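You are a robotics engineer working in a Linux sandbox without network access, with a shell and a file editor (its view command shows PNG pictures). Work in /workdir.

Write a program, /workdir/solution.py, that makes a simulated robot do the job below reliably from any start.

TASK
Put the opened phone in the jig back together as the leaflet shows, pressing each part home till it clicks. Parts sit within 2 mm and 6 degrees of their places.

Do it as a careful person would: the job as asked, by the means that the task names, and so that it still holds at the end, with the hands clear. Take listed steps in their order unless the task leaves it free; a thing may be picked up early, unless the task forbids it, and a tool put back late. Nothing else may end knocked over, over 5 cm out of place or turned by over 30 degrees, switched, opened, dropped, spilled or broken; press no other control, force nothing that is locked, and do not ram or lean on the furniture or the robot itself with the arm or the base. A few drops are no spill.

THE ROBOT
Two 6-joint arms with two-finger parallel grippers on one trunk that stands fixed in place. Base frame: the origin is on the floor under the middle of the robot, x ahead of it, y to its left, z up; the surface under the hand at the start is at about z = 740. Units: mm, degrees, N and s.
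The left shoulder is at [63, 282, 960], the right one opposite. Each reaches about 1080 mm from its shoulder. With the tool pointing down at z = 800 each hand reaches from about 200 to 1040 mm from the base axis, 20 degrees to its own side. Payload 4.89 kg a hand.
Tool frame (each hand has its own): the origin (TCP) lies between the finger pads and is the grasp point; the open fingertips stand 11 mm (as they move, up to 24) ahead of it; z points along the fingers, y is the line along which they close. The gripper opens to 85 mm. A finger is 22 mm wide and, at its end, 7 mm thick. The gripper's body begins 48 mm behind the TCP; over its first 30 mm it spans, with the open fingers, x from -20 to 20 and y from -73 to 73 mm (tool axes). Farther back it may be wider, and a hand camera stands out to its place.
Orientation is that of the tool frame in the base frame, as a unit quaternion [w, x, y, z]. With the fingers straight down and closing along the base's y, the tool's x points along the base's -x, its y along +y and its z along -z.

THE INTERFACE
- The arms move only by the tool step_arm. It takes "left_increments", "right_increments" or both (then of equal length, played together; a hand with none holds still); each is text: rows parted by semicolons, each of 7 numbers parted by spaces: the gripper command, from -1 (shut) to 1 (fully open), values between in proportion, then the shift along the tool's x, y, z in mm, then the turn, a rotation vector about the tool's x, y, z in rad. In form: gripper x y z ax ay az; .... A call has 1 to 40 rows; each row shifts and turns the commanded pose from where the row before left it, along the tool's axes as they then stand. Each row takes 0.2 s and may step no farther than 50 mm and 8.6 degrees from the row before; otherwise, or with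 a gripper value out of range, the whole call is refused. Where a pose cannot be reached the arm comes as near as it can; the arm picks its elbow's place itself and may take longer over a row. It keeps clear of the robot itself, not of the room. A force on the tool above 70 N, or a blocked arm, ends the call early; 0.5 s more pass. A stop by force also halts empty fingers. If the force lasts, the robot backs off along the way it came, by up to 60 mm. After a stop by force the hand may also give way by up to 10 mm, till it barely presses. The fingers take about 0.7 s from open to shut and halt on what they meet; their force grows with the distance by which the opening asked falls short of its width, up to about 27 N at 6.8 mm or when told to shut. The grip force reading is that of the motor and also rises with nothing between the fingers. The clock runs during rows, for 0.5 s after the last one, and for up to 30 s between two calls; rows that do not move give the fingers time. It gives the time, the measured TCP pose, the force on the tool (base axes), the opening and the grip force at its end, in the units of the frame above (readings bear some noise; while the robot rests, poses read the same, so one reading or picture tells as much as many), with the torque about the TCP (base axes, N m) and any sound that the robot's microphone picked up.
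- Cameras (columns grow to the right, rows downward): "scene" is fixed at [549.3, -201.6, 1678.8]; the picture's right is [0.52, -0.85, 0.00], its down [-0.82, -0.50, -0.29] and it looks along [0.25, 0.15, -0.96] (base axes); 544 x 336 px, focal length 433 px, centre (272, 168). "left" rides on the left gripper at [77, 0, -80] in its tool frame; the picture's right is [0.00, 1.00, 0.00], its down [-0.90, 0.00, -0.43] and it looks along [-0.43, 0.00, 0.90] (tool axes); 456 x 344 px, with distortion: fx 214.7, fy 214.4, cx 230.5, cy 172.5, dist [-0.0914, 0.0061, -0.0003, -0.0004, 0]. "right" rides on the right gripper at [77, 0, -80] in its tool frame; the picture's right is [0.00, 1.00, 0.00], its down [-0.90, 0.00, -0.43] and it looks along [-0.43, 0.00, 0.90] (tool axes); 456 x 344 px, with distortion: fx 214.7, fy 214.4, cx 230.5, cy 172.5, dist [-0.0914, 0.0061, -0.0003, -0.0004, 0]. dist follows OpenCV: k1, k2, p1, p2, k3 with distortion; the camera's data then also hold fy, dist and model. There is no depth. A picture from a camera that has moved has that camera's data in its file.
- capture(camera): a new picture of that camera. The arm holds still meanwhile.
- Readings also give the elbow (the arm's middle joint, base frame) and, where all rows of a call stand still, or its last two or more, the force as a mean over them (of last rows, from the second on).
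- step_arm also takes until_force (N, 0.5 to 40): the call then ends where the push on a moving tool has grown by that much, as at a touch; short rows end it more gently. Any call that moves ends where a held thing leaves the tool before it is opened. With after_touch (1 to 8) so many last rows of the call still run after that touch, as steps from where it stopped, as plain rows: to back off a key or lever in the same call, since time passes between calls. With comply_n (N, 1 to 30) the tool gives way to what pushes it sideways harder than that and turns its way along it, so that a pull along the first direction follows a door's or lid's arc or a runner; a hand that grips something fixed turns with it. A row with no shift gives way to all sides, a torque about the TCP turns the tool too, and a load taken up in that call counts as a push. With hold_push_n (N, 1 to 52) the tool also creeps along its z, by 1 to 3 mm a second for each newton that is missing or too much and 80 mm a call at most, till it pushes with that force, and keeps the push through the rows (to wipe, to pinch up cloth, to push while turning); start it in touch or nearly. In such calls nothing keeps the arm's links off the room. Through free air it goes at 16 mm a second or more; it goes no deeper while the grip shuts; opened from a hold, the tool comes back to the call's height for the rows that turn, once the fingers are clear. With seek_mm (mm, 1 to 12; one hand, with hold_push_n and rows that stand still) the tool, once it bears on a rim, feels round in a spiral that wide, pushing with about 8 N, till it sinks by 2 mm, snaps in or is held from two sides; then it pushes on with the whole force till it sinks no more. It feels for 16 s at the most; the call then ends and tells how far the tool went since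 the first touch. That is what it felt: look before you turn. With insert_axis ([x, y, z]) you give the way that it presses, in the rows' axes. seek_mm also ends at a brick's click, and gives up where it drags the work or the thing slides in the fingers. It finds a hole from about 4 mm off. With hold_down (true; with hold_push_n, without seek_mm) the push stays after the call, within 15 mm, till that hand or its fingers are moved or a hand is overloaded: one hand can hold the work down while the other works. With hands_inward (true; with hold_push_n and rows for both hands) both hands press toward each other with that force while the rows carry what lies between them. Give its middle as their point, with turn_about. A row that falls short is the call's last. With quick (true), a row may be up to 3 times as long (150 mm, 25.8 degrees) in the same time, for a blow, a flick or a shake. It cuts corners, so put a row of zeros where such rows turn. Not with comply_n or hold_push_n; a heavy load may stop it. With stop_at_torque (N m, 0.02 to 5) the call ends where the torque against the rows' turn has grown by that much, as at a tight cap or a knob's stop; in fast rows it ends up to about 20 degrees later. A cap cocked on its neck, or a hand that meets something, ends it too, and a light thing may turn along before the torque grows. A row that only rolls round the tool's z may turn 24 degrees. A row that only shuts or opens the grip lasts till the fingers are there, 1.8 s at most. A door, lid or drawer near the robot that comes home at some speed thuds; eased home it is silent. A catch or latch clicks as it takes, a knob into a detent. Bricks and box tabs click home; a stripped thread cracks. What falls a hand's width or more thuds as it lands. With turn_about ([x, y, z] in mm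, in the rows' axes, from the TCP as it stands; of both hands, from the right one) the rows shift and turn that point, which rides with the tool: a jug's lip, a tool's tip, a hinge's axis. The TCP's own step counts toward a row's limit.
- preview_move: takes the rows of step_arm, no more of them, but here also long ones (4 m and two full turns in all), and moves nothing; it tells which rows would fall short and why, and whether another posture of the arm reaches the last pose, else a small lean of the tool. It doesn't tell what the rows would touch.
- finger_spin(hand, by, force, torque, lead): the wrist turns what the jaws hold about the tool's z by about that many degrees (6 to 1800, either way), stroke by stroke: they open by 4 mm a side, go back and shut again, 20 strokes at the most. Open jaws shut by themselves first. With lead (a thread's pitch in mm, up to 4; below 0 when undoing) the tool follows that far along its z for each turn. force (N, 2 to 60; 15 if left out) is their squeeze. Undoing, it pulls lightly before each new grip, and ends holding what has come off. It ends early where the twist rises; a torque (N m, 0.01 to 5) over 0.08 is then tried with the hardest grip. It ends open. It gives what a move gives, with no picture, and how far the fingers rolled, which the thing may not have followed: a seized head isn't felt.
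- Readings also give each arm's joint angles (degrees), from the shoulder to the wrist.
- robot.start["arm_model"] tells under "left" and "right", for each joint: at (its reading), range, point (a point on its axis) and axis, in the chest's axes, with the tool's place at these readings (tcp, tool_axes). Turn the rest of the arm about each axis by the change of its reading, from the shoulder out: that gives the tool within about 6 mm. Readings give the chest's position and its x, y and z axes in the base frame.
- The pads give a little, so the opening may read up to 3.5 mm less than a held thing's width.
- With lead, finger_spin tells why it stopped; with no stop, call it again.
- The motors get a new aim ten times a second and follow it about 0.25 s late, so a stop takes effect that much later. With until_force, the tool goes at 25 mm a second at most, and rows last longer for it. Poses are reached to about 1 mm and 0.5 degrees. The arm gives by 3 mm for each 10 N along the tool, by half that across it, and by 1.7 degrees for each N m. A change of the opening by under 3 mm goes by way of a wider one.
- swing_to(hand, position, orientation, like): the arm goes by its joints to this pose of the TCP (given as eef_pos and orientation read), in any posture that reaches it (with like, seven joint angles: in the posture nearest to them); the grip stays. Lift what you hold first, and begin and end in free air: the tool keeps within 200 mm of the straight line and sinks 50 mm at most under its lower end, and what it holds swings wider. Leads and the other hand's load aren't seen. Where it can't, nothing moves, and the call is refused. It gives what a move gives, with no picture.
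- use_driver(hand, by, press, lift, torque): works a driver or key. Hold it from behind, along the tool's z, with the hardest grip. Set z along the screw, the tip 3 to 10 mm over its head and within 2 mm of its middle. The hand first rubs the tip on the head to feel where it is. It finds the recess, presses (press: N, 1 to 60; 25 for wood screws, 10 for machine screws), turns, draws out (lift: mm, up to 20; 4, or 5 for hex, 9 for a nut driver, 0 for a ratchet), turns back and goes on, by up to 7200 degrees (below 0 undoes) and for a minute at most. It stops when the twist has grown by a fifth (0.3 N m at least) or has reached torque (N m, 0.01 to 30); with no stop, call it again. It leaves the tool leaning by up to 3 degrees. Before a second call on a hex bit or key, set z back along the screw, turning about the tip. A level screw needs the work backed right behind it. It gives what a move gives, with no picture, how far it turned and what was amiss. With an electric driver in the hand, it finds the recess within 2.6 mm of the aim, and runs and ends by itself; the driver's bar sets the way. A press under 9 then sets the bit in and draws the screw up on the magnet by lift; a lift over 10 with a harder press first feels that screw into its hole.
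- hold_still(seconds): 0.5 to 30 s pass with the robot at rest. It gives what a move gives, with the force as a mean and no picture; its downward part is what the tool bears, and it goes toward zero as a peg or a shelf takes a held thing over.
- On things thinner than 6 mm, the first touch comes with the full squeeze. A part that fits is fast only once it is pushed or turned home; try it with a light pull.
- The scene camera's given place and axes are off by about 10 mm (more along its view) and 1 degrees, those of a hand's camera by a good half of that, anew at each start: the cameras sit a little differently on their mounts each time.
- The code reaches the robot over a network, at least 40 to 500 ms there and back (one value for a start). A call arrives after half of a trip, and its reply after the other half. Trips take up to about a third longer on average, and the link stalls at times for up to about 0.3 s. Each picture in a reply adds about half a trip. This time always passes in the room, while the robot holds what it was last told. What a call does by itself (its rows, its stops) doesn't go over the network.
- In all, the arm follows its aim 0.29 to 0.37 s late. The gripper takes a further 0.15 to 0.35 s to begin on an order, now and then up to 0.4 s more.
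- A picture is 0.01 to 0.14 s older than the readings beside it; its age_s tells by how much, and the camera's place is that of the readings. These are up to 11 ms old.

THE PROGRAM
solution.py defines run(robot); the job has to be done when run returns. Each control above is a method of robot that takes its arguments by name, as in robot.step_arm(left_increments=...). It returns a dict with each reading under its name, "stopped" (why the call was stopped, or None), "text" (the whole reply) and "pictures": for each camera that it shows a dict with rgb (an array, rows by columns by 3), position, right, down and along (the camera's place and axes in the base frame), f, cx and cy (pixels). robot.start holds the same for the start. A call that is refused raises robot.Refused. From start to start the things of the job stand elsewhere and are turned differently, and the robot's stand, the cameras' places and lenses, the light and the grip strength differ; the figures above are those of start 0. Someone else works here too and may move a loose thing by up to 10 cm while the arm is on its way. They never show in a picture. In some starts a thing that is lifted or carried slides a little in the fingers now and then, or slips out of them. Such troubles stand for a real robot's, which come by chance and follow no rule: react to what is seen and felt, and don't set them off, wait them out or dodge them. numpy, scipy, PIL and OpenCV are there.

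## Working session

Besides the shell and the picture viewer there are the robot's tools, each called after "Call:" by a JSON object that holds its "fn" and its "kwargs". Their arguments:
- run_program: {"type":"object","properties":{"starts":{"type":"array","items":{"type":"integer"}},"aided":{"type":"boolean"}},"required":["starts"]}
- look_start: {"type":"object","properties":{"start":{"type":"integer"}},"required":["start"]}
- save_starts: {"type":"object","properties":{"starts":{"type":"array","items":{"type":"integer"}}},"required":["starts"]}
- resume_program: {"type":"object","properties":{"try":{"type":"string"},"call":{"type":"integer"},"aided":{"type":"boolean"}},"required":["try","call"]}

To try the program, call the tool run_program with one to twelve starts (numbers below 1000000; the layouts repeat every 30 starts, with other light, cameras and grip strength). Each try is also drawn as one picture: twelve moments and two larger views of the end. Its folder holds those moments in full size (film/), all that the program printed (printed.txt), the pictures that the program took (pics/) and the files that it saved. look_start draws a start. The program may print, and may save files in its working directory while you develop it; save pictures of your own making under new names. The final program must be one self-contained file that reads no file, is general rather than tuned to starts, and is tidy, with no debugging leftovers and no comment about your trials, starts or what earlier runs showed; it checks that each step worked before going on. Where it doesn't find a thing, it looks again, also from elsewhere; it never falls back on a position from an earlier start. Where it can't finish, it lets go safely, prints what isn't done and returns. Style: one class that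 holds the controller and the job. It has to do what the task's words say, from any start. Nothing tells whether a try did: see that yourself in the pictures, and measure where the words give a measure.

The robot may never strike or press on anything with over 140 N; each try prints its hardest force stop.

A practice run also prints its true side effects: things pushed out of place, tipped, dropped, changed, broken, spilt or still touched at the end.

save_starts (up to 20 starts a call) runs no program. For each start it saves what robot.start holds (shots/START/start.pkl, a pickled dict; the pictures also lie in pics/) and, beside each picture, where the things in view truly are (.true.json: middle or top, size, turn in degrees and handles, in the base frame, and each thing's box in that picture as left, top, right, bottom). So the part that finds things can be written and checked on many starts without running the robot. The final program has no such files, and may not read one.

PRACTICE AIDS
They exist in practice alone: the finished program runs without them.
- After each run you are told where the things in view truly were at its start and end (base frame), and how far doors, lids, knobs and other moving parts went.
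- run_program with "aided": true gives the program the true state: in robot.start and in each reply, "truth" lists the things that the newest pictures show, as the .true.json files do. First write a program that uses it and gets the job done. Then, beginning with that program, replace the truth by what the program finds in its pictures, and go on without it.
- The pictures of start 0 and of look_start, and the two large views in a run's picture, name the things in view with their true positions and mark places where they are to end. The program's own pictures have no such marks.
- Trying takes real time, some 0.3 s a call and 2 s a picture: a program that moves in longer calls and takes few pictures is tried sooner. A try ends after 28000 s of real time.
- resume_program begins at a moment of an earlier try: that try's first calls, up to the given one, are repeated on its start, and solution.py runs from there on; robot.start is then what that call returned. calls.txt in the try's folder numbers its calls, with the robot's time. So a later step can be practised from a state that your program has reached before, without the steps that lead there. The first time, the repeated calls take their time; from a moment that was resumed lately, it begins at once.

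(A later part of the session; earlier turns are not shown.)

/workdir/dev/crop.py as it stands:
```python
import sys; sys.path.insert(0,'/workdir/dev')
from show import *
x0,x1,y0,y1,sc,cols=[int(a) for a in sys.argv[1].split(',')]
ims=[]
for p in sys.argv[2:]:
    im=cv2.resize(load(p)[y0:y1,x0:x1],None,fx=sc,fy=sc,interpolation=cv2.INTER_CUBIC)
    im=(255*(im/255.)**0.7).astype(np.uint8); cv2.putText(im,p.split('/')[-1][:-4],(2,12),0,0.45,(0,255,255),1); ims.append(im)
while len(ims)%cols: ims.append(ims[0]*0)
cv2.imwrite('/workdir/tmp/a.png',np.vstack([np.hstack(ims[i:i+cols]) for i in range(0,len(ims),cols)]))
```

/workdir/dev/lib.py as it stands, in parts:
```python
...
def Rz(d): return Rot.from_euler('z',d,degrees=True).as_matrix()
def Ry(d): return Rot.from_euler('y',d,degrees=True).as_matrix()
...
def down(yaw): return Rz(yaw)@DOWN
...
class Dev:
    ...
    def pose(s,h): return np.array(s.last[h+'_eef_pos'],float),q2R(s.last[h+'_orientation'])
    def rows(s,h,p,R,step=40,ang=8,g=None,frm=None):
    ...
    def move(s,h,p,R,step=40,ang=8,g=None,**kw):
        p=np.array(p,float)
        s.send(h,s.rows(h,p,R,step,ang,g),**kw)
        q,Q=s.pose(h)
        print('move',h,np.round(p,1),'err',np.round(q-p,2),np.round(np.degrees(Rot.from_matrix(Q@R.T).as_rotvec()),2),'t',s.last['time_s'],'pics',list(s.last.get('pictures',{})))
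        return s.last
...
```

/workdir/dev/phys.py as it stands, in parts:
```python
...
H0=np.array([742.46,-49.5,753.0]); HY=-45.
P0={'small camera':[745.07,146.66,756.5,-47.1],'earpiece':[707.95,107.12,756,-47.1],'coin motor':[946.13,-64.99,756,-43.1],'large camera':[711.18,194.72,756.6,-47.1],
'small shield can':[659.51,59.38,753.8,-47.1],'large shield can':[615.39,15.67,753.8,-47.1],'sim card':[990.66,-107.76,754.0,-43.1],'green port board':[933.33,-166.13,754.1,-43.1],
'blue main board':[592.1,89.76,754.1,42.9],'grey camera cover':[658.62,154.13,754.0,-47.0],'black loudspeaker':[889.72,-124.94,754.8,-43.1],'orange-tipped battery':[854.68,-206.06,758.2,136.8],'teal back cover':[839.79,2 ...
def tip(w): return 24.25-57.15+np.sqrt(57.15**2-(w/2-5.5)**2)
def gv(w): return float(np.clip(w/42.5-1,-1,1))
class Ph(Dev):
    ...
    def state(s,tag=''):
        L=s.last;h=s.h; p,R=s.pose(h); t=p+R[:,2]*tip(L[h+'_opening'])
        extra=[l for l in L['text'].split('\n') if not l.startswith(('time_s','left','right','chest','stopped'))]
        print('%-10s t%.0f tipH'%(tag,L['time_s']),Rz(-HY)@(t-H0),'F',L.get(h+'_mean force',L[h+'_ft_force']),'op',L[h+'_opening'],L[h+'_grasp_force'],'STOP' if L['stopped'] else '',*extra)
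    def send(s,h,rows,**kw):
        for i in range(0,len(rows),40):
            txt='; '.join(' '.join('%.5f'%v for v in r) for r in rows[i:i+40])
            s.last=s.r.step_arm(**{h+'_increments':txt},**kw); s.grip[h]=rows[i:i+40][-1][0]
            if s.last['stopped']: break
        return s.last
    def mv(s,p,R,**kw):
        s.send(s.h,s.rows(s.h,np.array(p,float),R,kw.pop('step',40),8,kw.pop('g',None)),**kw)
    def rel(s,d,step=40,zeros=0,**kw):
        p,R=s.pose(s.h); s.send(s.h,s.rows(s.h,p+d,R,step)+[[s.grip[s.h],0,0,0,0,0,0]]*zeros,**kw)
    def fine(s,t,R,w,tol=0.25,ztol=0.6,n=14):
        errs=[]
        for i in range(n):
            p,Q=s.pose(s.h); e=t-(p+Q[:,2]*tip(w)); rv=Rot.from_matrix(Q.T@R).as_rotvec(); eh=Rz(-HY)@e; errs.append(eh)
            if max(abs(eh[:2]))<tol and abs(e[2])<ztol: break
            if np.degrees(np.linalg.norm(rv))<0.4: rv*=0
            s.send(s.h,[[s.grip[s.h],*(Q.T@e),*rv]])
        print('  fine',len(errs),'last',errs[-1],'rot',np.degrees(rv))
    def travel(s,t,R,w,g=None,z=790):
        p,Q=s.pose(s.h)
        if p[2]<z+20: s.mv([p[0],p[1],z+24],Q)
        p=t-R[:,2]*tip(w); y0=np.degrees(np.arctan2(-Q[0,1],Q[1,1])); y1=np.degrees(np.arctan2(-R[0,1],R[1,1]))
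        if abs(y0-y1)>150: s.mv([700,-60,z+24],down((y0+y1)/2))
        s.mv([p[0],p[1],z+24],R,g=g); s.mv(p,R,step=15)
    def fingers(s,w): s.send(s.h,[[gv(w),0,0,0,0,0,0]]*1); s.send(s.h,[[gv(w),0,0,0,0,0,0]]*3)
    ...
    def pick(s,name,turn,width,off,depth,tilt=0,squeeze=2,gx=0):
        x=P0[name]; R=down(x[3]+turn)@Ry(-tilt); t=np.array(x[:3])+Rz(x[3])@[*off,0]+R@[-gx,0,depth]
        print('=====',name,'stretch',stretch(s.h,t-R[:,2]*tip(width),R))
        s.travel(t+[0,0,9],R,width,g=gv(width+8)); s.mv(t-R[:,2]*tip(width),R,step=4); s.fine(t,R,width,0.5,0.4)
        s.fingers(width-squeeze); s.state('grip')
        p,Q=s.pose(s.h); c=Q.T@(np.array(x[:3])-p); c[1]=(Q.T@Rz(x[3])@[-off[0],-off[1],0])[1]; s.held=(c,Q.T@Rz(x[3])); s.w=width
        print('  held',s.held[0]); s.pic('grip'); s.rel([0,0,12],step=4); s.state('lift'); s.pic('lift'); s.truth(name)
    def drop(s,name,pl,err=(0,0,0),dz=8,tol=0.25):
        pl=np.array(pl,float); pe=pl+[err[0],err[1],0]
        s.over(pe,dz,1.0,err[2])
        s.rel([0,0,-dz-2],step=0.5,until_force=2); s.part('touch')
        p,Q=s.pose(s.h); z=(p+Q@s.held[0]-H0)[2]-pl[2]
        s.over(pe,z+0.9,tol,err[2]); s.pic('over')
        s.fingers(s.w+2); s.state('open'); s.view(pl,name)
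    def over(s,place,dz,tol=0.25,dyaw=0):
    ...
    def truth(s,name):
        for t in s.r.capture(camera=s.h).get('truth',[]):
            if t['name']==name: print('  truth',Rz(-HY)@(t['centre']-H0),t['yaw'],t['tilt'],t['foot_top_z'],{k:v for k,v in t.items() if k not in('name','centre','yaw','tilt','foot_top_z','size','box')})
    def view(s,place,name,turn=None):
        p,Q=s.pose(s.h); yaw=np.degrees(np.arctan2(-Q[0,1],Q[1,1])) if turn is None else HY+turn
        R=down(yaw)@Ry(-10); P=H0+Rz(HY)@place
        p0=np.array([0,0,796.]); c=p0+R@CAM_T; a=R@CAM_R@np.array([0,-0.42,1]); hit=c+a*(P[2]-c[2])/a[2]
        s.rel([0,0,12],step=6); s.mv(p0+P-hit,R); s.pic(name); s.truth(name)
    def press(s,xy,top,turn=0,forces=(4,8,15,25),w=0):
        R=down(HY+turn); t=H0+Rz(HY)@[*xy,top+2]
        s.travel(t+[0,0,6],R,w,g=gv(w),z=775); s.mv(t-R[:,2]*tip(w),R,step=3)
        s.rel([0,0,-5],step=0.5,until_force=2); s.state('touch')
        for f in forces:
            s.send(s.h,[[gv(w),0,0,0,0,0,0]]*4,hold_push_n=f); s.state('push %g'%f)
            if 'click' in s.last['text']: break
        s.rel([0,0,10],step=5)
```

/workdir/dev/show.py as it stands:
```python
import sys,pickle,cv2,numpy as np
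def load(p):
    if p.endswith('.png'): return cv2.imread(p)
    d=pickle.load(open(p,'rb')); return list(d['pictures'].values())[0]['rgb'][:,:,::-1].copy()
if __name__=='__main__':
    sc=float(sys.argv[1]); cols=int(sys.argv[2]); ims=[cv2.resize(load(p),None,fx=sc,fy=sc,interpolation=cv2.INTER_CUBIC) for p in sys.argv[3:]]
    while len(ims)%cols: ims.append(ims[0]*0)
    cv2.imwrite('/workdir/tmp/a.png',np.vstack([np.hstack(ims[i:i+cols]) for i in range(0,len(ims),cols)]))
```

View /workdir/tmp/a.png

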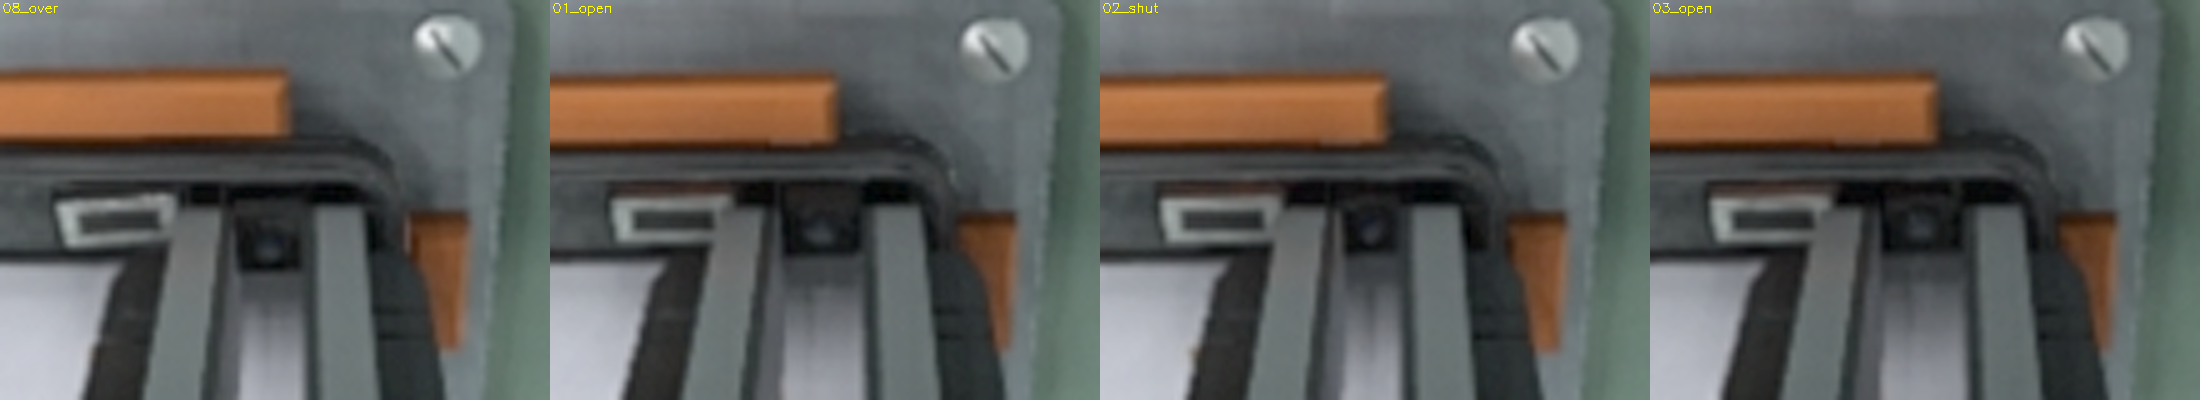

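```bash
cd /workdir; tail -3 runs/010_start0/calls.txt; python3 - <<'EOF'
import re
s=open('dev/phys.py').read()
s=s.replace("""        s.last=s.r.step_arm(**{h+'_increments':txt},**kw); s.grip[h]=rows[i:i+40][-1][0]
""","""        s.last=s.r.step_arm(**{h+'_increments':txt},**kw); s.grip[h]=rows[i:i+40][-1][0]
            if 'heard' in s.last['text']: s.heard=True; print('    ',[l for l in s.last['text'].split('\\n') if 'heard' in l])
""")
s=s.replace("""        extra=[l for l in L['text'].split('\\n') if not l.startswith(('time_s','left','right','chest','stopped'))]""","""        extra=[l for l in L['text'].split('\\n') if not l.startswith(('time_s','left','right','chest','stopped','heard'))]""")
s=s.replace("if 'click' in s.last['text']: break","if s.heard: break").replace("R=down(HY+turn); t=H0+Rz(HY)@[*xy,top+2]","s.heard=False; R=down(HY+turn); t=H0+Rz(HY)@[*xy,top+2]")
s=s.replace("""        for f in forces:
""","""        for f in forces:
            if s.heard: break
""")
s=s.replace("tol=0.25,ztol=0.6,n=14","tol=0.5,ztol=0.6,n=8").replace("dz=8,tol=0.25","dz=8,tol=0.5").replace("s.rel([0,0,-5],step=0.5,until_force=2); s.state('touch')","s.rel([0,0,-7],step=0.5,until_force=2); s.state('touch')")
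s=s.replace("        s.fingers(s.w+2); s.state('open'); s.view(pl,name)","        s.fingers(s.w+1.5); s.state('open'); s.view(pl,name)")
open('dev/phys.py','w').write(s)
EOF
cat > dev/e9.py <<'EOF'
def run(robot):
    d=Ph(robot)
    def job(name,pl,press,*a,**k):
        err=k.pop('err',(0,0,0))
        d.pick(name,*a,**k); d.drop(name,pl,err)
        for xy,turn in press: d.press(xy,max(pl[2]+1.5,4),turn)
        d.view(np.array(pl,float),name)
    job('small shield can',[-44.5,-18.2,3.5],[((-44.5,-18.2),90)],90,13,(0,0),2.8)
    job('large shield can',[-22.3,15.9,3.5],[((-22.3,15.9),0)],90,22,(0,0),2.8,gx=3)
    job('sim card',[-21.9,-15.4,2.4],[((-21.9,-15.4),0)],90,22,(0,0),2.0,tilt=20,gx=5)
    job('large camera',[-44.5,0,5.1],[((-44.5,0),0)],0,11,(0,0),3.2)
    job('grey camera cover',[-51.5,0,5],[((-51.5,16),0),((-51.5,-16),0)],90,30,(0,0),3.2,squeeze=3)
    job('black loudspeaker',[57,0,5],[((57,0),90)],90,18,(0,0),3.2,squeeze=3)
    job('orange-tipped battery',[20,-7.5,5],[((20,-7.5),90)],-90,52,(0,0),3.2,squeeze=3)
    job('teal back cover',[0,0,7],[((0,0),0)],0,68,(0,0),4,squeeze=4)
EOF
cat dev/lib.py dev/phys.py dev/e9.py > solution.py
```

```text
254 379.4 s step_arm
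255 379.9 s capture
256 380.7 s capture
```

Call:
{"fn": "resume_program", "kwargs": {"try": "010_start0", "call": 254, "aided": true}}

```text
start 0: the program ran to its end; ended at 866 s after 318 calls; force stops 0; side effects: none; picture: runs/012_start0/film.png
truly, at the start (base frame, mm): earpiece middle [708.0, 107.0, 755.0], turned -47.0 degrees; green port board middle [933.0, -166.0, 755.0], turned -43.0 degrees; blue main board middle [592.0, 90.0, 754.0], turned 43.0 degrees; large shield can middle [615.0, 16.0, 753.0], turned -47.0 degrees; small shield can middle [659.0, 59.0, 753.0], turned -47.0 degrees; large camera middle [711.0, 195.0, 755.0], turned -47.0 degrees; sim card middle [991.0, -108.0, 753.0], turned -43.0 degrees; grey camera cover middle [659.0, 154.0, 752.0], turned -47.0 degrees; black loudspeaker middle [890.0, -125.0, 753.0], turned -43.0 degrees; orange-tipped battery middle [855.0, -206.0, 756.0], turned 137.0 degrees; teal back cover middle [840.0, 30.0, 758.0], turned -36.0 degrees; open handset middle [742.0, -50.0, 754.0], turned -45.0 degrees; blue parts rest middle [653.0, 111.0, 746.0], turned -47.0 degrees; phone leaflet middle [959.0, 162.0, 873.0], turned -40.0 degrees; blue parts rest middle [913.0, -144.0, 746.0], turned -43.0 degrees; blue parts rest middle [840.0, 30.0, 749.0], turned -36.0 degrees
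truly, at the end (base frame, mm): blue main board middle [739.0, -45.0, 754.0], turned -45.0 degrees; large shield can middle [738.0, -22.0, 755.0], turned -45.0 degrees; grey camera cover middle [706.0, -13.0, 757.0], turned -45.0 degrees; teal back cover middle [743.0, -49.0, 758.0], turned -45.0 degrees; open handset middle [743.0, -49.0, 754.0], turned -45.0 degrees; blue parts rest middle [913.0, -144.0, 746.0], turned -43.0 degrees; blue parts rest middle [840.0, 30.0, 749.0], turned -36.0 degrees; blue parts rest middle [652.0, 110.0, 746.0], turned -47.0 degrees; charger board middle [967.0, -313.0, 757.0], turned -45.0 degrees; phone leaflet middle [959.0, 162.0, 873.0], turned -40.0 degrees; black parts rest middle [1039.0, -276.0, 746.0], turned -45.0 degrees; red contact strip middle [1045.0, -270.0, 753.0], turned 45.0 degrees; yellow contact strip middle [1078.0, -238.0, 753.0], turned 45.0 degrees; level display middle [996.0, -362.0, 756.0], turned -45.0 degrees; black contact strip middle [1110.0, -205.0, 753.0], turned 45.0 degrees
  t736 tipH [56.78  0.54  5.62] F [0.1, -0.4, 0.6] op 0.0 17.4 STOP
  truth [58.01 -0.68  4.  ] -45.0 0 [755.0, 759.0] {}
===== orange-tipped battery stretch 714.4693974379918
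  fine 5 last [-0.25  0.23 -0.25] rot [ 0.    0.   -0.03]
grip       t757 tipH [190.31 -31.58   2.45] F [0.03, -0.21, 0.06] op 52.0 8.2 
  held [-0.23  0.   17.7 ]
lift       t760 tipH [189.34 -31.12  13.85] F [-0.1, -0.6, -0.4] op 52.0 7.8 
  truth [188.83 -31.08  14.  ] 137.0 0 [764.0, 769.0] {}
  fine 1 last [-0.26  0.34  0.3 ] rot [-0.17 -0.19 -0.05]
  part [20.27 -7.85 12.7 ] over       t773 tipH [20.26 -7.61  9.95] F [0.2, -0.4, -0.5] op 52.0 7.6 
  part [19.96 -7.76  8.5 ] touch      t776 tipH [19.96 -7.52  5.75] F [0.1, 0.5, 0.2] op 52.0 8.0 STOP
  fine 1 last [-0.37  0.2  -0.1 ] rot [ 0.34  0.39 -0.05]
  part [20.35 -7.68  9.5 ] over       t777 tipH [20.37 -7.46  6.75] F [-0.4, 0.6, -0.9] op 52.0 8.3 
open       t782 tipH [20.16 -7.39  7.05] F [0.01, 0.31, 0.03] op 53.5 0.1 
  truth [19.83 -7.75  4.  ] -45.0 0 [754.0, 759.0] {}
     ['heard: snap']
touch      t799 tipH [18.78 -8.33  5.11] F [-0.4, 0.4, 0.3] op 0.1 18.0 STOP
  truth [19.83 -7.75  3.  ] -45.0 0 [753.0, 758.0] {}
===== teal back cover stretch 792.090543554285
  fine 2 last [-0.25 -0.27 -0.26] rot [-0.14 -0.07  0.04]
grip       t818 tipH [ 13.05 124.94   3.36] F [0.1, 0.39, 0.93] op 68.0 12.9 
  held [ 0.17  0.   13.2 ]
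lift       t820 tipH [ 13.86 124.67  14.66] F [-0.9, 0.1, -0.5] op 68.0 13.2 
  truth [ 13.46 124.48  17.  ] -36.0 1 [767.0, 774.0] {}
  fine 2 last [-0.12 -0.53  0.4 ] rot [0.3  0.15 0.04]
  part [ 0.11  0.51 14.6 ] over       t830 tipH [ 0.28  0.51 11.16] F [-0.2, 0.1, -0.1] op 68.0 12.7 
     ['heard: snap']
  part [0.48 0.25 6.9 ] touch      t834 tipH [0.66 0.23 3.46] F [-2.1, -1.2, 0.1] op 68.0 12.7 STOP
  fine 1 last [-0.16 -0.21  0.3 ] rot [ 0.17 -0.16  0.04]
  part [0.17 0.2  7.5 ] over       t836 tipH [0.33 0.18 4.06] F [-0.1, -2.4, -0.9] op 68.0 12.8 
open       t840 tipH [0.05 0.47 4.66] F [0.12, 0.03, -0.27] op 69.7 0.2 
  truth [-0.68  0.03  5.  ] -45.0 0 [756.0, 761.0] {}
touch      t852 tipH [0.76 0.89 7.01] F [0.0, 1.7, 0.6] op 0.1 16.9 STOP
push 4     t854 tipH [0.85 0.92 6.81] F [-1.05, -0.46, 3.71] op 0.1 17.1 
push 8     t856 tipH [0.86 1.03 6.71] F [0.1, 0.64, 6.96] op 0.1 16.9 
push 15    t858 tipH [0.94 1.05 6.61] F [-3.1, -1.16, 13.73] op 0.1 17.2 
push 25    t860 tipH [0.9  1.05 6.51] F [-5.35, -2.26, 23.09] op 0.1 17.1 
  truth [0.03 0.74 5.  ] -45.0 0 [756.0, 761.0] {}
```

```bash
cd /workdir; head -n -34 runs/012_start0/printed.txt | cut -c1-150; ls runs/012_start0
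```

```text
===== small shield can stretch 658.487651595434
  fine 8 last [0.7  0.47 0.44] rot [0. 0. 0.]
grip       t390 tipH [-135.07   18.43   -1.94] F [-0.1, 0.18, 0.11] op 13.4 3.9 
  held [ 0.11  0.   21.5 ]
lift       t392 tipH [-135.     18.36    9.46] F [0.6, 1.0, 0.1] op 13.4 4.3 
  truth [-135.03   18.41   11.  ] -47.0 1 [763.0, 765.0] {}
  fine 1 last [-0.15  0.47  0.2 ] rot [-0.    0.   -0.14]
  part [-44.35 -18.67  11.3 ] over       t400 tipH [-44.35 -18.55   8.56] F [0.1, -0.6, 0.1] op 13.4 4.6 
  part [-44.28 -17.89   5.7 ] touch      t404 tipH [-44.28 -17.77   2.96] F [1.0, 0.0, -0.3] op 13.4 4.4 STOP
  fine 2 last [-0.01  0.47 -0.2 ] rot [-0.    0.    0.37]
  part [-44.49 -18.67   6.8 ] over       t407 tipH [-44.49 -18.55   4.05] F [0.2, -0.1, -0.5] op 12.4 4.5 
open       t412 tipH [-44.49 -18.55   4.09] F [-0.24, -0.11, 0.01] op 15.0 0.1 
  truth [-44.52 -18.36   4.  ] -45.0 0 [755.0, 758.0] {}
     ['heard: snap']
touch      t424 tipH [-43.11 -18.97   3.5 ] F [0.0, -0.9, 0.1] op 0.3 16.6 STOP
  truth [-44.52 -18.36   2.  ] -45.0 0 [754.0, 757.0] {}
===== large shield can stretch 598.9975023392785
  fine 2 last [ 0.21  0.21 -0.22] rot [ 0.19 -0.17 -0.19]
grip       t441 tipH [-135.88  -41.15   -1.69] F [0.06, 0.1, 0.34] op 21.9 4.8 
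  held [ 2.64  0.   21.52]
lift       t444 tipH [-135.67  -40.94   10.51] F [-0.5, -0.1, 0.3] op 21.9 5.2 
  truth [-135.74  -45.93   12.  ] -47.0 1 [763.0, 766.0] {}
  fine 2 last [ 0.54  0.07 -0.1 ] rot [-0.16 -0.2  -0.04]
  part [-22.85  15.84  11.61] over       t452 tipH [-22.81  18.45   9.11] F [-0.1, -0.5, 0.0] op 21.9 5.0 
  part [-22.39  16.63   4.72] touch      t456 tipH [-22.36  19.24   2.21] F [0.0, 0.7, 1.8] op 21.9 5.0 STOP
  fine 3 last [-0.4  -0.39 -0.48] rot [ 0.31 -0.13 -0.03]
  part [-21.89  16.29   6.11] over       t460 tipH [-21.88  18.91   3.61] F [0.7, 1.3, -1.1] op 21.9 4.1 
open       t465 tipH [-22.06  18.89   3.3 ] F [-0.05, -0.07, 0.05] op 23.6 0.1 
  truth [-22.6   16.29   4.  ] -45.0 0 [755.0, 758.0] {}
     ['heard: snap']
touch      t479 tipH [-22.44  15.82   3.81] F [0.2, -0.1, 0.0] op 0.1 21.3 STOP
  truth [-21.89  15.58   2.  ] -45.0 0 [754.0, 757.0] {}
===== sim card stretch 801.3431514207206
  fine 7 last [ 0.38  0.38 -0.33] rot [-0.02 -0.04 -0.12]
grip       t504 tipH [216.24 139.31   1.13] F [-0.09, 0.13, 0.02] op 22.1 4.7 
  held [ 4.77  0.   22.41]
lift       t507 tipH [216.45 139.1   12.93] F [0.2, -0.1, 0.1] op 22.1 4.5 
  truth [216.4  135.09  13.  ] -43.0 7 [765.0, 768.0] {}
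  fine 2 last [ 0.12  0.13 -0.13] rot [ 0.19  0.22 -0.27]
  part [-22.04 -15.53  10.51] over       t517 tipH [-22.01 -10.51  10.66] F [-0.2, 0.1, -0.9] op 22.1 3.9 
  part [-21.45 -15.16   6.2 ] touch      t520 tipH [-21.42 -10.15   6.34] F [0.7, -0.2, 0.5] op 22.1 4.1 STOP
  fine 3 last [0.34 0.39 0.36] rot [ 0.05  0.28 -0.25]
  part [-22.26 -15.79   6.71] over       t524 tipH [-22.23 -10.77   6.87] F [0.8, -0.7, 0.3] op 22.1 3.7 
     ['heard: pop']
open       t528 tipH [-21.74 -10.82   7.05] F [0.02, 0.06, -0.02] op 23.4 0.0 
  truth [-22.6  -14.82   3.  ] -40.0 0 [756.0, 757.0] {}
     ['heard: snap']
touch      t544 tipH [-21.42 -14.79   2.62] F [-0.1, 0.1, 0.5] op 0.0 16.9 STOP
  truth [-22.6  -14.82   2.  ] -41.0 0 [755.0, 756.0] {}
===== large camera stretch 787.8273929957069
  fine 8 last [-0.08  0.73 -0.15] rot [ 0. -0. -0.]
grip       t571 tipH [-194.37  150.9     0.85] F [0.02, -0.18, 0.14] op 11.1 12.2 
  held [ 0.42  0.   21.5 ]
lift       t573 tipH [-194.44  150.83   13.35] F [-0.4, -0.4, 0.6] op 11.1 12.8 
  truth [-195.13  150.64   15.  ] -47.0 7 [766.0, 771.0] {}
  fine 2 last [-0.47  0.6   0.5 ] rot [0.26 0.02 0.16]
  part [-44.03  -0.61  12.6 ] over       t584 tipH [-43.61  -0.6    9.85] F [0.1, -0.3, -0.3] op 11.1 13.0 
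  part [-43.81  -0.44   6.4 ] touch      t588 tipH [-43.38  -0.43   3.65] F [-0.1, 0.8, 0.4] op 11.1 12.2 STOP
  fine 2 last [ 0.08 -0.49 -0.2 ] rot [0.15 0.06 0.16]
  part [-44.58   0.48   7.5 ] over       t590 tipH [-44.16   0.49   4.75] F [-0.8, 0.4, 0.5] op 11.1 12.9 
open       t595 tipH [-44.16   0.49   4.75] F [-0.22, 0.01, 0.09] op 12.4 0.0 
  truth [-44.52   0.03   5.  ] -44.0 0 [755.0, 760.0] {}
     ['heard: snap']
touch      t607 tipH [-43.89   1.22   5.32] F [0.3, 0.4, 1.0] op 0.0 17.5 STOP
  truth [-44.52   0.03   3.  ] -44.0 0 [754.0, 759.0] {}
===== grey camera cover stretch 720.905853441242
  fine 4 last [ 0.13 -0.39 -0.35] rot [0.   0.   0.33]
grip       t628 tipH [-203.36   85.07   -1.98] F [-0.03, 0.01, 2.73] op 29.7 8.1 
  held [ 0.37  0.   20.5 ]
lift       t631 tipH [-203.62   84.74    9.12] F [0.7, 0.1, 0.5] op 29.7 8.1 
  truth [-203.62   84.17   11.  ] -47.0 1 [762.0, 766.0] {}
  fine 2 last [-0.38  0.36 -0.4 ] rot [-0.19  0.17 -0.04]
  part [-51.13  -0.37  13.4 ] over       t640 tipH [-51.11   0.01  10.42] F [0.2, -0.3, -0.1] op 29.7 8.0 
  part [-51.94   0.28   6.9 ] touch      t645 tipH [-51.94   0.66   3.92] F [-0.4, -0.1, 0.4] op 29.7 7.5 STOP
  fine 3 last [ 0.45 -0.16  0.2 ] rot [ 0.27  0.24 -0.04]
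  part [-51.93   0.15   7.6 ] over       t649 tipH [-51.94   0.53   4.62] F [-0.5, -0.1, -0.3] op 29.7 7.4 
open       t653 tipH [-52.01   0.6    4.76] F [0.18, -0.03, -0.02] op 31.3 0.0 
  truth [-51.59   0.03   5.  ] -45.0 0 [756.0, 760.0] {}
     ['heard: snap, snap']
touch      t667 tipH [-52.13  16.21   5.4 ] F [-0.5, -0.6, 0.2] op 0.3 19.3 STOP
touch      t677 tipH [-53.19 -14.97   5.4 ] F [0.1, -0.6, 1.1] op 0.3 17.0 STOP
push 4     t679 tipH [-53.19 -14.97   5.3 ] F [-1.14, -0.49, 4.02] op 0.3 17.0 
push 8     t681 tipH [-53.16 -14.91   5.2 ] F [-1.89, -1.41, 7.51] op 0.3 17.3 
push 15    t683 tipH [-53.16 -14.91   5.1 ] F [-3.56, -2.33, 13.85] op 0.3 16.4 
push 25    t685 tipH [-53.16 -14.91   5.  ] F [-6.55, -3.44, 23.09] op 0.3 16.9 
  truth [-51.59   0.03   4.  ] -45.0 0 [755.0, 759.0] {}
===== black loudspeaker stretch 772.681512128169
  fine 1 last [-0.39 -0.3  -0.26] rot [-0.2   0.16 -0.23]
grip       t702 tipH [157.79  51.01  -1.05] F [-0.11, 0.15, -0.11] op 17.6 7.6 
  held [ 0.21  0.   21.3 ]
lift       t705 tipH [156.8   51.58  11.05] F [0.6, 0.3, 0.5] op 17.6 7.9 
  truth [156.3   50.94  13.  ] -43.0 8 [763.0, 769.0] {}
  fine 1 last [0.76 0.54 0.4 ] rot [0. 0. 0.]
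  part [56.24 -0.54 12.6 ] over       t713 tipH [56.25 -0.33  9.75] F [0.6, -0.4, -0.8] op 17.6 7.2 
  part [56.24  0.16  7.  ] touch      t717 tipH [56.25  0.38  4.15] F [-0.3, -0.1, 1.1] op 17.6 7.5 STOP
  fine 2 last [ 0.47 -0.02 -0.1 ] rot [0. 0. 0.]
  part [56.53  0.02  8.  ] over       t720 tipH [56.54  0.24  5.15] F [0.2, 0.3, 0.0] op 17.6 7.6 
open       t724 tipH [56.54  0.24  5.22] F [-0.09, -0.01, 0.01] op 19.9 0.0 
  truth [58.01 -0.68  5.  ] -45.0 0 [756.0, 760.0] {}
     ['heard: snap']
touch      t736 tipH [56.78  0.54  5.62] F [0.1, -0.4, 0.6] op 0.0 17.4 STOP
  truth [58.01 -0.68  4.  ] -45.0 0 [755.0, 759.0] {}
===== orange-tipped battery stretch 714.4693974379918
  fine 5 last [-0.25  0.23 -0.25] rot [ 0.    0.   -0.03]
01_grip.pkl
02_lift.pkl
03_over.pkl
04_small_shield_can.pkl
05_small_shield_can.pkl
06_grip.pkl
07_lift.pkl
08_over.pkl
09_large_shield_can.pkl
10_large_shield_can.pkl
11_grip.pkl
12_lift.pkl
13_over.pkl
14_sim_card.pkl
15_sim_card.pkl
16_grip.pkl
17_lift.pkl
18_over.pkl
19_large_camera.pkl
20_large_camera.pkl
21_grip.pkl
22_lift.pkl
23_over.pkl
24_grey_camera_cover.pkl
25_grey_camera_cover.pkl
26_grip.pkl
27_lift.pkl
28_over.pkl
29_black_loudspeaker.pkl
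30_black_loudspeaker.pkl
31_grip.pkl
32_lift.pkl
33_over.pkl
34_orange-tipped_battery.pkl
35_orange-tipped_battery.pkl
36_grip.pkl
37_lift.pkl
38_over.pkl
39_teal_back_cover.pkl
40_teal_back_cover.pkl
calls.txt
film
film.png
pics
printed.txt
solution.py
```

```bash
cd /workdir; R=runs/012_start0; python3 dev/crop.py 78,378,20,270,2,3 $R/10* $R/12* $R/13* $R/14* $R/15* $R/20* $R/25* $R/35* $R/40*
```

```text
(no output)
```

View /workdir/tmp/a.png

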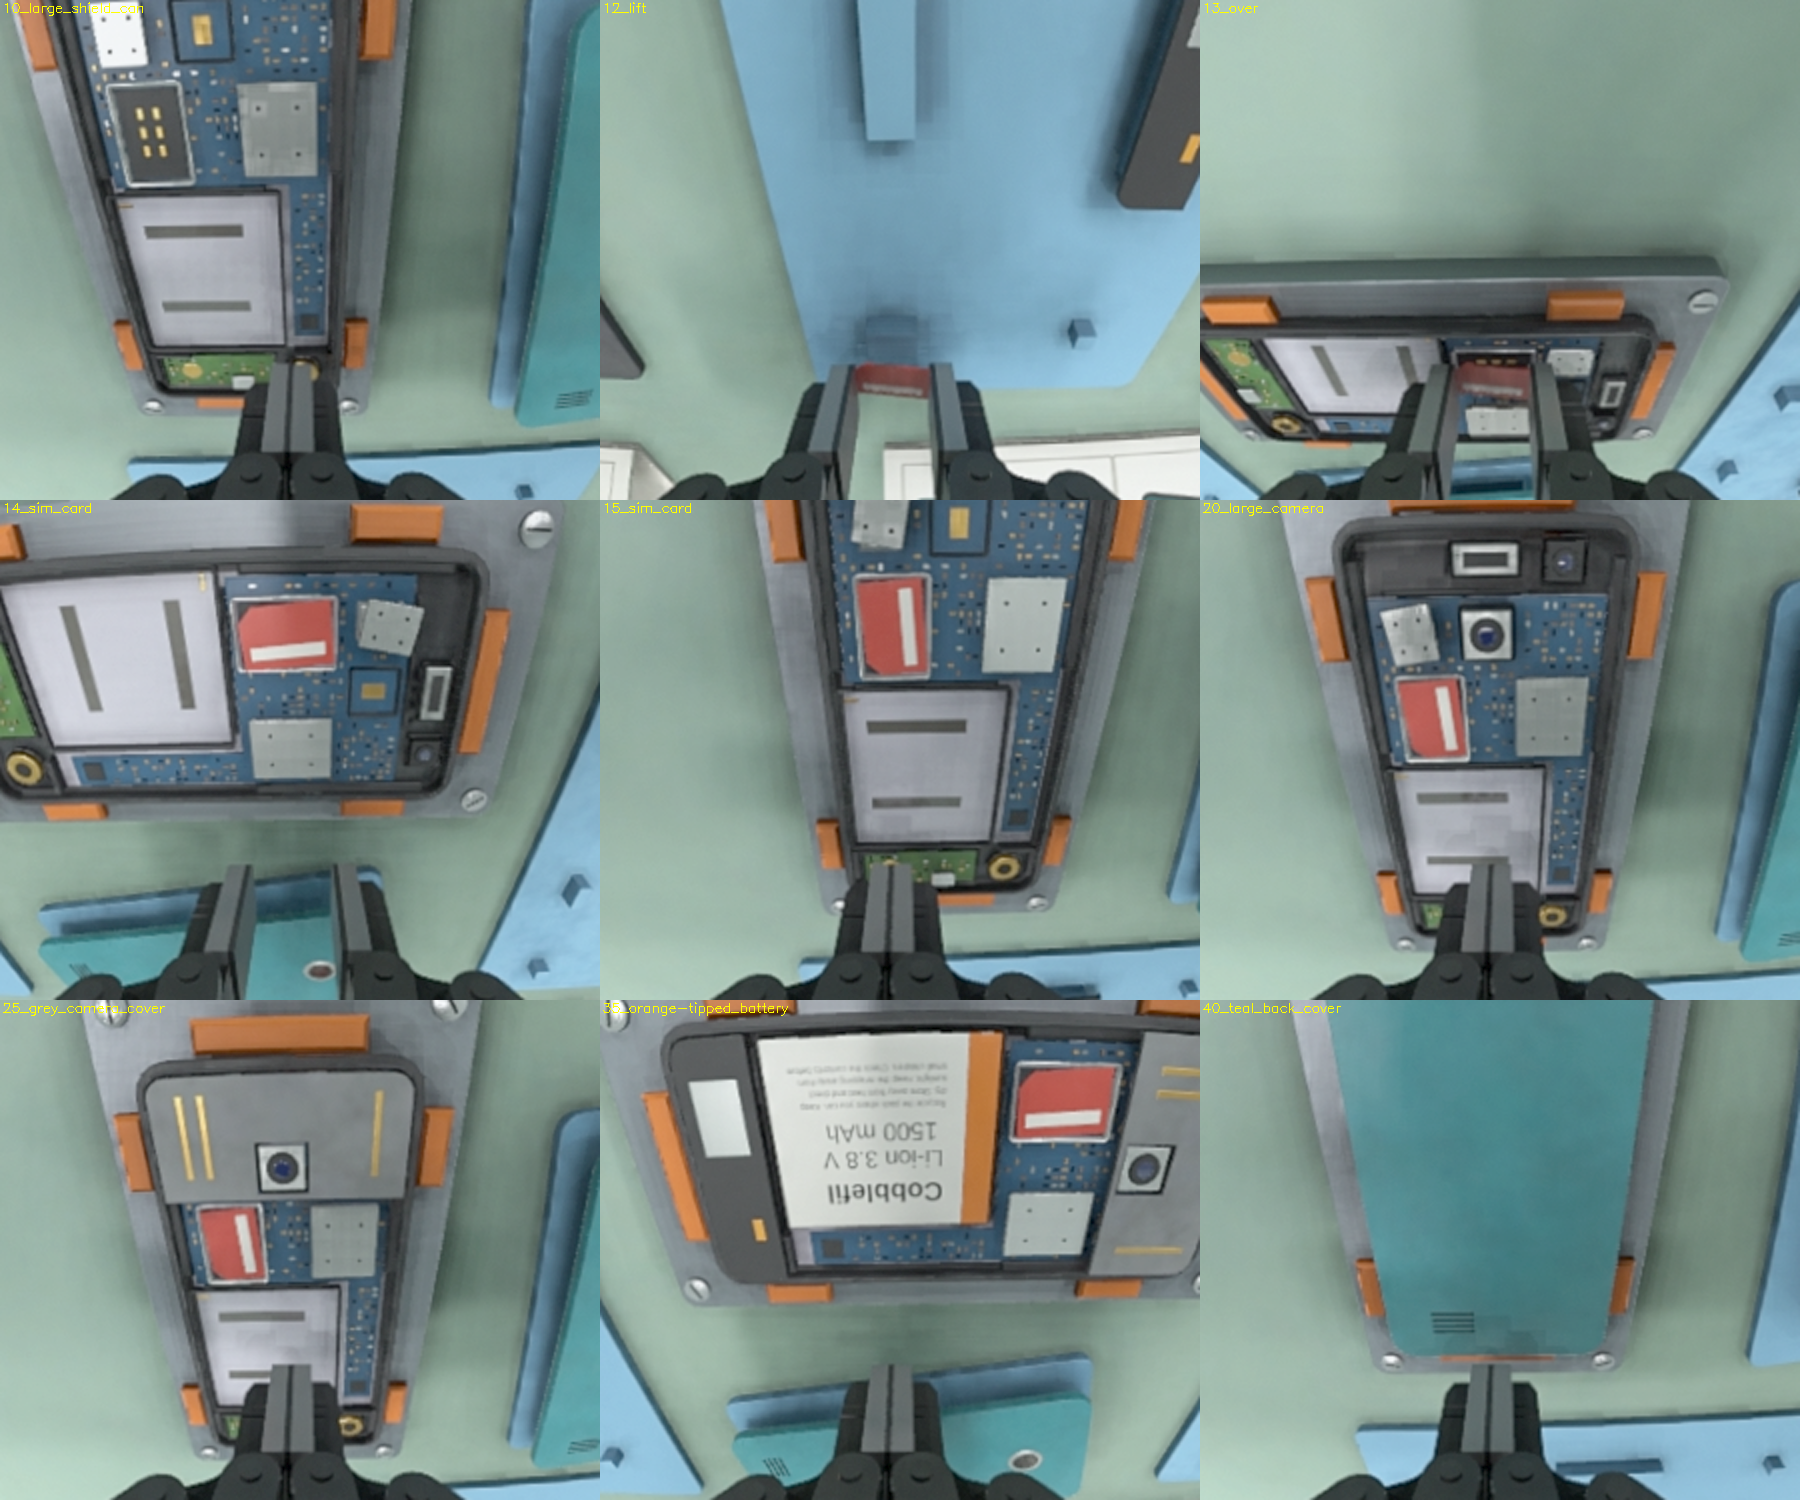

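```bash
cd /workdir; cat > dev/e10.py <<'EOF'
def run(robot):
    d=Ph(robot); h='right'
    d.move('left',[400,500,1050],down(0))
    R=down(HY)
    def probe(y,w,x=0,top=6.5,depth=5.5):
        t=H0+Rz(HY)@[x,y,top]
        d.mv(t-R[:,2]*tip(w),R,step=5)
        d.rel([0,0,-depth],step=0.3,until_force=1.5)
        p,Q=d.pose(h); q=Rz(-HY)@(p+Q[:,2]*tip(w)-H0)
        print('w',w,d.last['right_opening'],'y %.2f h %.2f'%(q[1],q[2]),'F',Rz(-HY)@d.last['right_ft_force'],'STOP' if d.last['stopped'] else '')
        d.rel([0,0,top-q[2]+0.5],step=5)
    d.travel(H0+Rz(HY)@[0,-38,10],R,0,g=-1)
    print('outer face, rim at -34')
    for y in (-38,-39,-39.5,-40,-40.5,-41,-41.5,-42): probe(y,0)
    d.fingers(30)
    print('inner face (y-15), rim at -34')
    for y in (-16,-17,-17.5,-18,-18.5,-19,-19.5,-20): probe(y,30)
    # roll tests
    def roll(name,turn,width,depth,mode,squeeze=2,ey=0,tilt=0,gx=0):
        x=P0[name]; R=down(x[3]+turn)@Ry(-tilt); t=np.array(x[:3])+R@[-gx,ey,depth]
        d.travel(t+[0,0,9],R,width,g=gv(width+6)); d.mv(t-R[:,2]*tip(width),R,step=4); d.fine(t,R,width,0.5,0.4)
        z=[0]*6
        for rep in range(2):
            if mode=='slow': d.send(h,[[gv(w),*z] for w in np.linspace(width+6,width-squeeze,14)]+[[gv(width-squeeze),*z]]*3)
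            else: d.fingers(width-squeeze)
            d.state(name[:9]+' '+mode); d.truth(name)
            if rep: d.rel([0,0,4],step=2); d.truth(name); d.rel([0,0,-4],step=2)
            d.fingers(width+(2 if rep==0 else 6))
        d.truth(name)
        d.rel([0,0,12],step=6)
    roll('green port board',90,14,3.3,'fast')
    roll('black loudspeaker',90,18,3.3,'slow')
    roll('green port board',90,14,3.3,'slow')
    roll('black loudspeaker',90,18,3.3,'fast')
    roll('sim card',90,22,2.0,'slow',tilt=20,gx=5)
EOF
cat dev/lib.py dev/phys.py dev/e10.py > solution.py
```

```text
(no output)
```

Call:
{"fn": "run_program", "kwargs": {"starts": [0], "aided": true}}

```text
start 0: the program ran to its end; ended at 300 s after 159 calls; force stops 0; side effects: none; picture: runs/013_start0/film.png
truly, at the start (base frame, mm): earpiece middle [708.0, 107.0, 755.0], turned -47.0 degrees; green port board middle [933.0, -166.0, 755.0], turned -43.0 degrees; blue main board middle [592.0, 90.0, 754.0], turned 43.0 degrees; large shield can middle [615.0, 16.0, 753.0], turned -47.0 degrees; small shield can middle [659.0, 59.0, 753.0], turned -47.0 degrees; large camera middle [711.0, 195.0, 755.0], turned -47.0 degrees; sim card middle [991.0, -108.0, 753.0], turned -43.0 degrees; grey camera cover middle [659.0, 154.0, 752.0], turned -47.0 degrees; black loudspeaker middle [890.0, -125.0, 753.0], turned -43.0 degrees; orange-tipped battery middle [855.0, -206.0, 756.0], turned 137.0 degrees; teal back cover middle [840.0, 30.0, 758.0], turned -36.0 degrees; open handset middle [742.0, -50.0, 754.0], turned -45.0 degrees; blue parts rest middle [653.0, 111.0, 746.0], turned -47.0 degrees; phone leaflet middle [959.0, 162.0, 873.0], turned -40.0 degrees;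 blue parts rest middle [913.0, -144.0, 746.0], turned -43.0 degrees; blue parts rest middle [840.0, 30.0, 749.0], turned -36.0 degrees
truly, at the end (base frame, mm): earpiece middle [708.0, 107.0, 755.0], turned -47.0 degrees; coin motor middle [946.0, -65.0, 755.0], turned -43.0 degrees; green port board middle [933.0, -166.0, 755.0], turned -43.0 degrees; blue main board middle [592.0, 90.0, 754.0], turned 43.0 degrees; large shield can middle [615.0, 16.0, 753.0], turned -47.0 degrees; small shield can middle [659.0, 59.0, 753.0], turned -47.0 degrees; large camera middle [711.0, 195.0, 755.0], turned -47.0 degrees; sim card middle [991.0, -108.0, 753.0], turned -43.0 degrees; grey camera cover middle [659.0, 154.0, 752.0], turned -47.0 degrees; black loudspeaker middle [890.0, -126.0, 753.0], turned -43.0 degrees; orange-tipped battery middle [855.0, -206.0, 756.0], turned 137.0 degrees; teal back cover middle [840.0, 30.0, 758.0], turned -36.0 degrees; blue parts rest middle [913.0, -144.0, 746.0], turned -43.0 degrees; black contact strip middle [1110.0, -205.0, 753.0], turned 45.0 degrees; yellow contact strip middle [1078.0, -238.0, 753.0], turned 45.0 degrees; red contact strip middle [1045.0, -270.0, 753.0], turned 45.0 degrees
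 y -18.94 h 2.75 F [-0.71  0.42  0.  ] STOP
w 30 29.7 y -17.62 h 2.75 F [-0.42  0.28  0.2 ] STOP
w 30 29.7 y -18.78 h 2.65 F [ 0.07  0.21 -0.5 ] STOP
w 30 29.7 y -18.57 h 2.45 F [ 0.28 -0.14  0.8 ] STOP
w 30 29.7 y -20.00 h 2.65 F [0.49 0.92 1.5 ] STOP
  fine 4 last [ 0.36 -0.06  0.23] rot [ 0.26 -0.01  0.23]
green por fast t140 tipH [217.14  52.49  -2.52] F [0.08, -0.26, 0.04] op 14.5 4.2 
  truth [217.11  52.35   3.  ] -42.0 8 [753.0, 759.0] {}
green por fast t148 tipH [217.14  52.49  -2.53] F [0.06, -0.13, 0.03] op 14.1 5.4 
  truth [217.11  52.35   2.  ] -43.0 3 [753.0, 757.0] {}
  truth [217.11  52.35   5.  ] -43.0 3 [756.0, 760.0] {}
  truth [217.11  52.35   2.  ] -43.0 0 [753.0, 756.0] {}
  fine 8 last [ 0.43 -0.66  0.04] rot [-0.  0. -0.]
black lou slow t181 tipH [158.1   50.81  -1.25] F [0.01, -0.03, 0.01] op 17.7 5.3 
  truth [157.71  50.94   0.  ] -43.0 0 [751.0, 755.0] {}
black lou slow t191 tipH [158.1   50.95  -1.25] F [0.02, -0.06, 0.19] op 17.6 5.8 
  truth [157.71  50.94   0.  ] -43.0 1 [751.0, 755.0] {}
  truth [157.71  50.94   4.  ] -43.0 1 [755.0, 759.0] {}
  truth [157.71  50.94   0.  ] -43.0 0 [751.0, 755.0] {}
  fine 2 last [-0.01  0.25  0.13] rot [0.21 0.09 0.28]
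green por slow t215 tipH [217.44  52.25  -2.23] F [0.01, 0.02, 0.07] op 14.1 7.1 
  truth [217.11  52.35   3.  ] -43.0 7 [753.0, 758.0] {}
green por slow t224 tipH [217.44  52.25  -2.23] F [0.02, 0.08, 0.05] op 14.1 4.2 
  truth [217.82  51.65   2.  ] -43.0 4 [753.0, 758.0] {}
  truth [217.82  51.65   6.  ] -43.0 4 [757.0, 761.0] {}
  truth [217.11  52.35   2.  ] -43.0 0 [753.0, 756.0] {}
  fine 3 last [-0.27 -0.    0.34] rot [ 0.26 -0.01 -0.23]
black lou fast t246 tipH [157.78  50.82  -1.76] F [0.14, 0.07, 0.01] op 17.5 4.3 
  truth [157.71  50.94   0.  ] -43.0 2 [751.0, 755.0] {}
black lou fast t254 tipH [157.78  50.82  -1.66] F [-0.12, 0.21, 0.07] op 17.3 5.2 
  truth [157.71  50.94   0.  ] -43.0 1 [751.0, 755.0] {}
  truth [157.71  50.94   3.  ] -43.0 1 [754.0, 758.0] {}
  truth [158.42  50.23   0.  ] -43.0 0 [751.0, 755.0] {}
  fine 4 last [-0.08 -0.13 -0.36] rot [-0.13  0.18 -0.21]
sim card slow t280 tipH [216.61 139.82   1.18] F [-0.11, 0.02, -0.04] op 21.8 4.9 
  truth [217.11 134.38   1.  ] -43.0 3 [753.0, 755.0] {}
sim card slow t289 tipH [216.68 139.89   1.19] F [0.01, -0.07, 0.03] op 22.0 4.4 
  truth [217.11 134.38   1.  ] -43.0 1 [753.0, 754.0] {}
  truth [216.4  135.09   4.  ] -43.0 1 [757.0, 758.0] {}
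  truth [217.11 134.38   0.  ] -43.0 0 [753.0, 754.0] {}
```

```bash
cd /workdir; cat runs/013_start0/printed.txt | cut -c1-150 | head -n 62
```

```text
move left [ 400.  500. 1050.] err [-0.1 -1.2  0.4] [-0.11 -0.23  0.  ] t 2.7 pics []
outer face, rim at -34
w 0 0.0 y -38.61 h 2.82 F [-0.85  0.71 -1.  ] STOP
w 0 0.0 y -38.51 h 2.72 F [-0.57 -0.14  0.9 ] STOP
w 0 0.0 y -39.78 h 1.12 F [0.28 0.57 0.8 ] STOP
w 0 0.0 y -40.77 h 1.42 F [-0.    0.71  0.6 ] 
w 0 0.0 y -40.91 h 0.62 F [-0.78 -0.07  0.2 ] 
w 0 0.0 y -40.28 h 1.12 F [ 1.56  0.   -0.4 ] 
w 0 0.0 y -41.27 h 1.02 F [ 0.07  0.21 -0.5 ] 
w 0 0.0 y -41.83 h 0.32 F [-0.14  1.27 -0.4 ] 
inner face (y-15), rim at -34
w 30 29.7 y -15.71 h 3.45 F [-0.21 -0.07 -0.2 ] STOP
w 30 29.7 y -17.48 h 2.95 F [-0.49 -0.21  0.2 ] STOP
w 30 29.7 y -17.27 h 2.85 F [-0.07 -0.78 -0.3 ] STOP
w 30 29.7 y -18.94 h 2.75 F [-0.71  0.42  0.  ] STOP
w 30 29.7 y -17.62 h 2.75 F [-0.42  0.28  0.2 ] STOP
w 30 29.7 y -18.78 h 2.65 F [ 0.07  0.21 -0.5 ] STOP
w 30 29.7 y -18.57 h 2.45 F [ 0.28 -0.14  0.8 ] STOP
w 30 29.7 y -20.00 h 2.65 F [0.49 0.92 1.5 ] STOP
  fine 4 last [ 0.36 -0.06  0.23] rot [ 0.26 -0.01  0.23]
green por fast t140 tipH [217.14  52.49  -2.52] F [0.08, -0.26, 0.04] op 14.5 4.2 
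  truth [217.11  52.35   3.  ] -42.0 8 [753.0, 759.0] {}
green por fast t148 tipH [217.14  52.49  -2.53] F [0.06, -0.13, 0.03] op 14.1 5.4 
  truth [217.11  52.35   2.  ] -43.0 3 [753.0, 757.0] {}
  truth [217.11  52.35   5.  ] -43.0 3 [756.0, 760.0] {}
  truth [217.11  52.35   2.  ] -43.0 0 [753.0, 756.0] {}
  fine 8 last [ 0.43 -0.66  0.04] rot [-0.  0. -0.]
black lou slow t181 tipH [158.1   50.81  -1.25] F [0.01, -0.03, 0.01] op 17.7 5.3 
  truth [157.71  50.94   0.  ] -43.0 0 [751.0, 755.0] {}
black lou slow t191 tipH [158.1   50.95  -1.25] F [0.02, -0.06, 0.19] op 17.6 5.8 
  truth [157.71  50.94   0.  ] -43.0 1 [751.0, 755.0] {}
  truth [157.71  50.94   4.  ] -43.0 1 [755.0, 759.0] {}
  truth [157.71  50.94   0.  ] -43.0 0 [751.0, 755.0] {}
  fine 2 last [-0.01  0.25  0.13] rot [0.21 0.09 0.28]
green por slow t215 tipH [217.44  52.25  -2.23] F [0.01, 0.02, 0.07] op 14.1 7.1 
  truth [217.11  52.35   3.  ] -43.0 7 [753.0, 758.0] {}
green por slow t224 tipH [217.44  52.25  -2.23] F [0.02, 0.08, 0.05] op 14.1 4.2 
  truth [217.82  51.65   2.  ] -43.0 4 [753.0, 758.0] {}
  truth [217.82  51.65   6.  ] -43.0 4 [757.0, 761.0] {}
  truth [217.11  52.35   2.  ] -43.0 0 [753.0, 756.0] {}
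  fine 3 last [-0.27 -0.    0.34] rot [ 0.26 -0.01 -0.23]
black lou fast t246 tipH [157.78  50.82  -1.76] F [0.14, 0.07, 0.01] op 17.5 4.3 
  truth [157.71  50.94   0.  ] -43.0 2 [751.0, 755.0] {}
black lou fast t254 tipH [157.78  50.82  -1.66] F [-0.12, 0.21, 0.07] op 17.3 5.2 
  truth [157.71  50.94   0.  ] -43.0 1 [751.0, 755.0] {}
  truth [157.71  50.94   3.  ] -43.0 1 [754.0, 758.0] {}
  truth [158.42  50.23   0.  ] -43.0 0 [751.0, 755.0] {}
  fine 4 last [-0.08 -0.13 -0.36] rot [-0.13  0.18 -0.21]
sim card slow t280 tipH [216.61 139.82   1.18] F [-0.11, 0.02, -0.04] op 21.8 4.9 
  truth [217.11 134.38   1.  ] -43.0 3 [753.0, 755.0] {}
sim card slow t289 tipH [216.68 139.89   1.19] F [0.01, -0.07, 0.03] op 22.0 4.4 
  truth [217.11 134.38   1.  ] -43.0 1 [753.0, 754.0] {}
  truth [216.4  135.09   4.  ] -43.0 1 [757.0, 758.0] {}
  truth [217.11 134.38   0.  ] -43.0 0 [753.0, 754.0] {}
```

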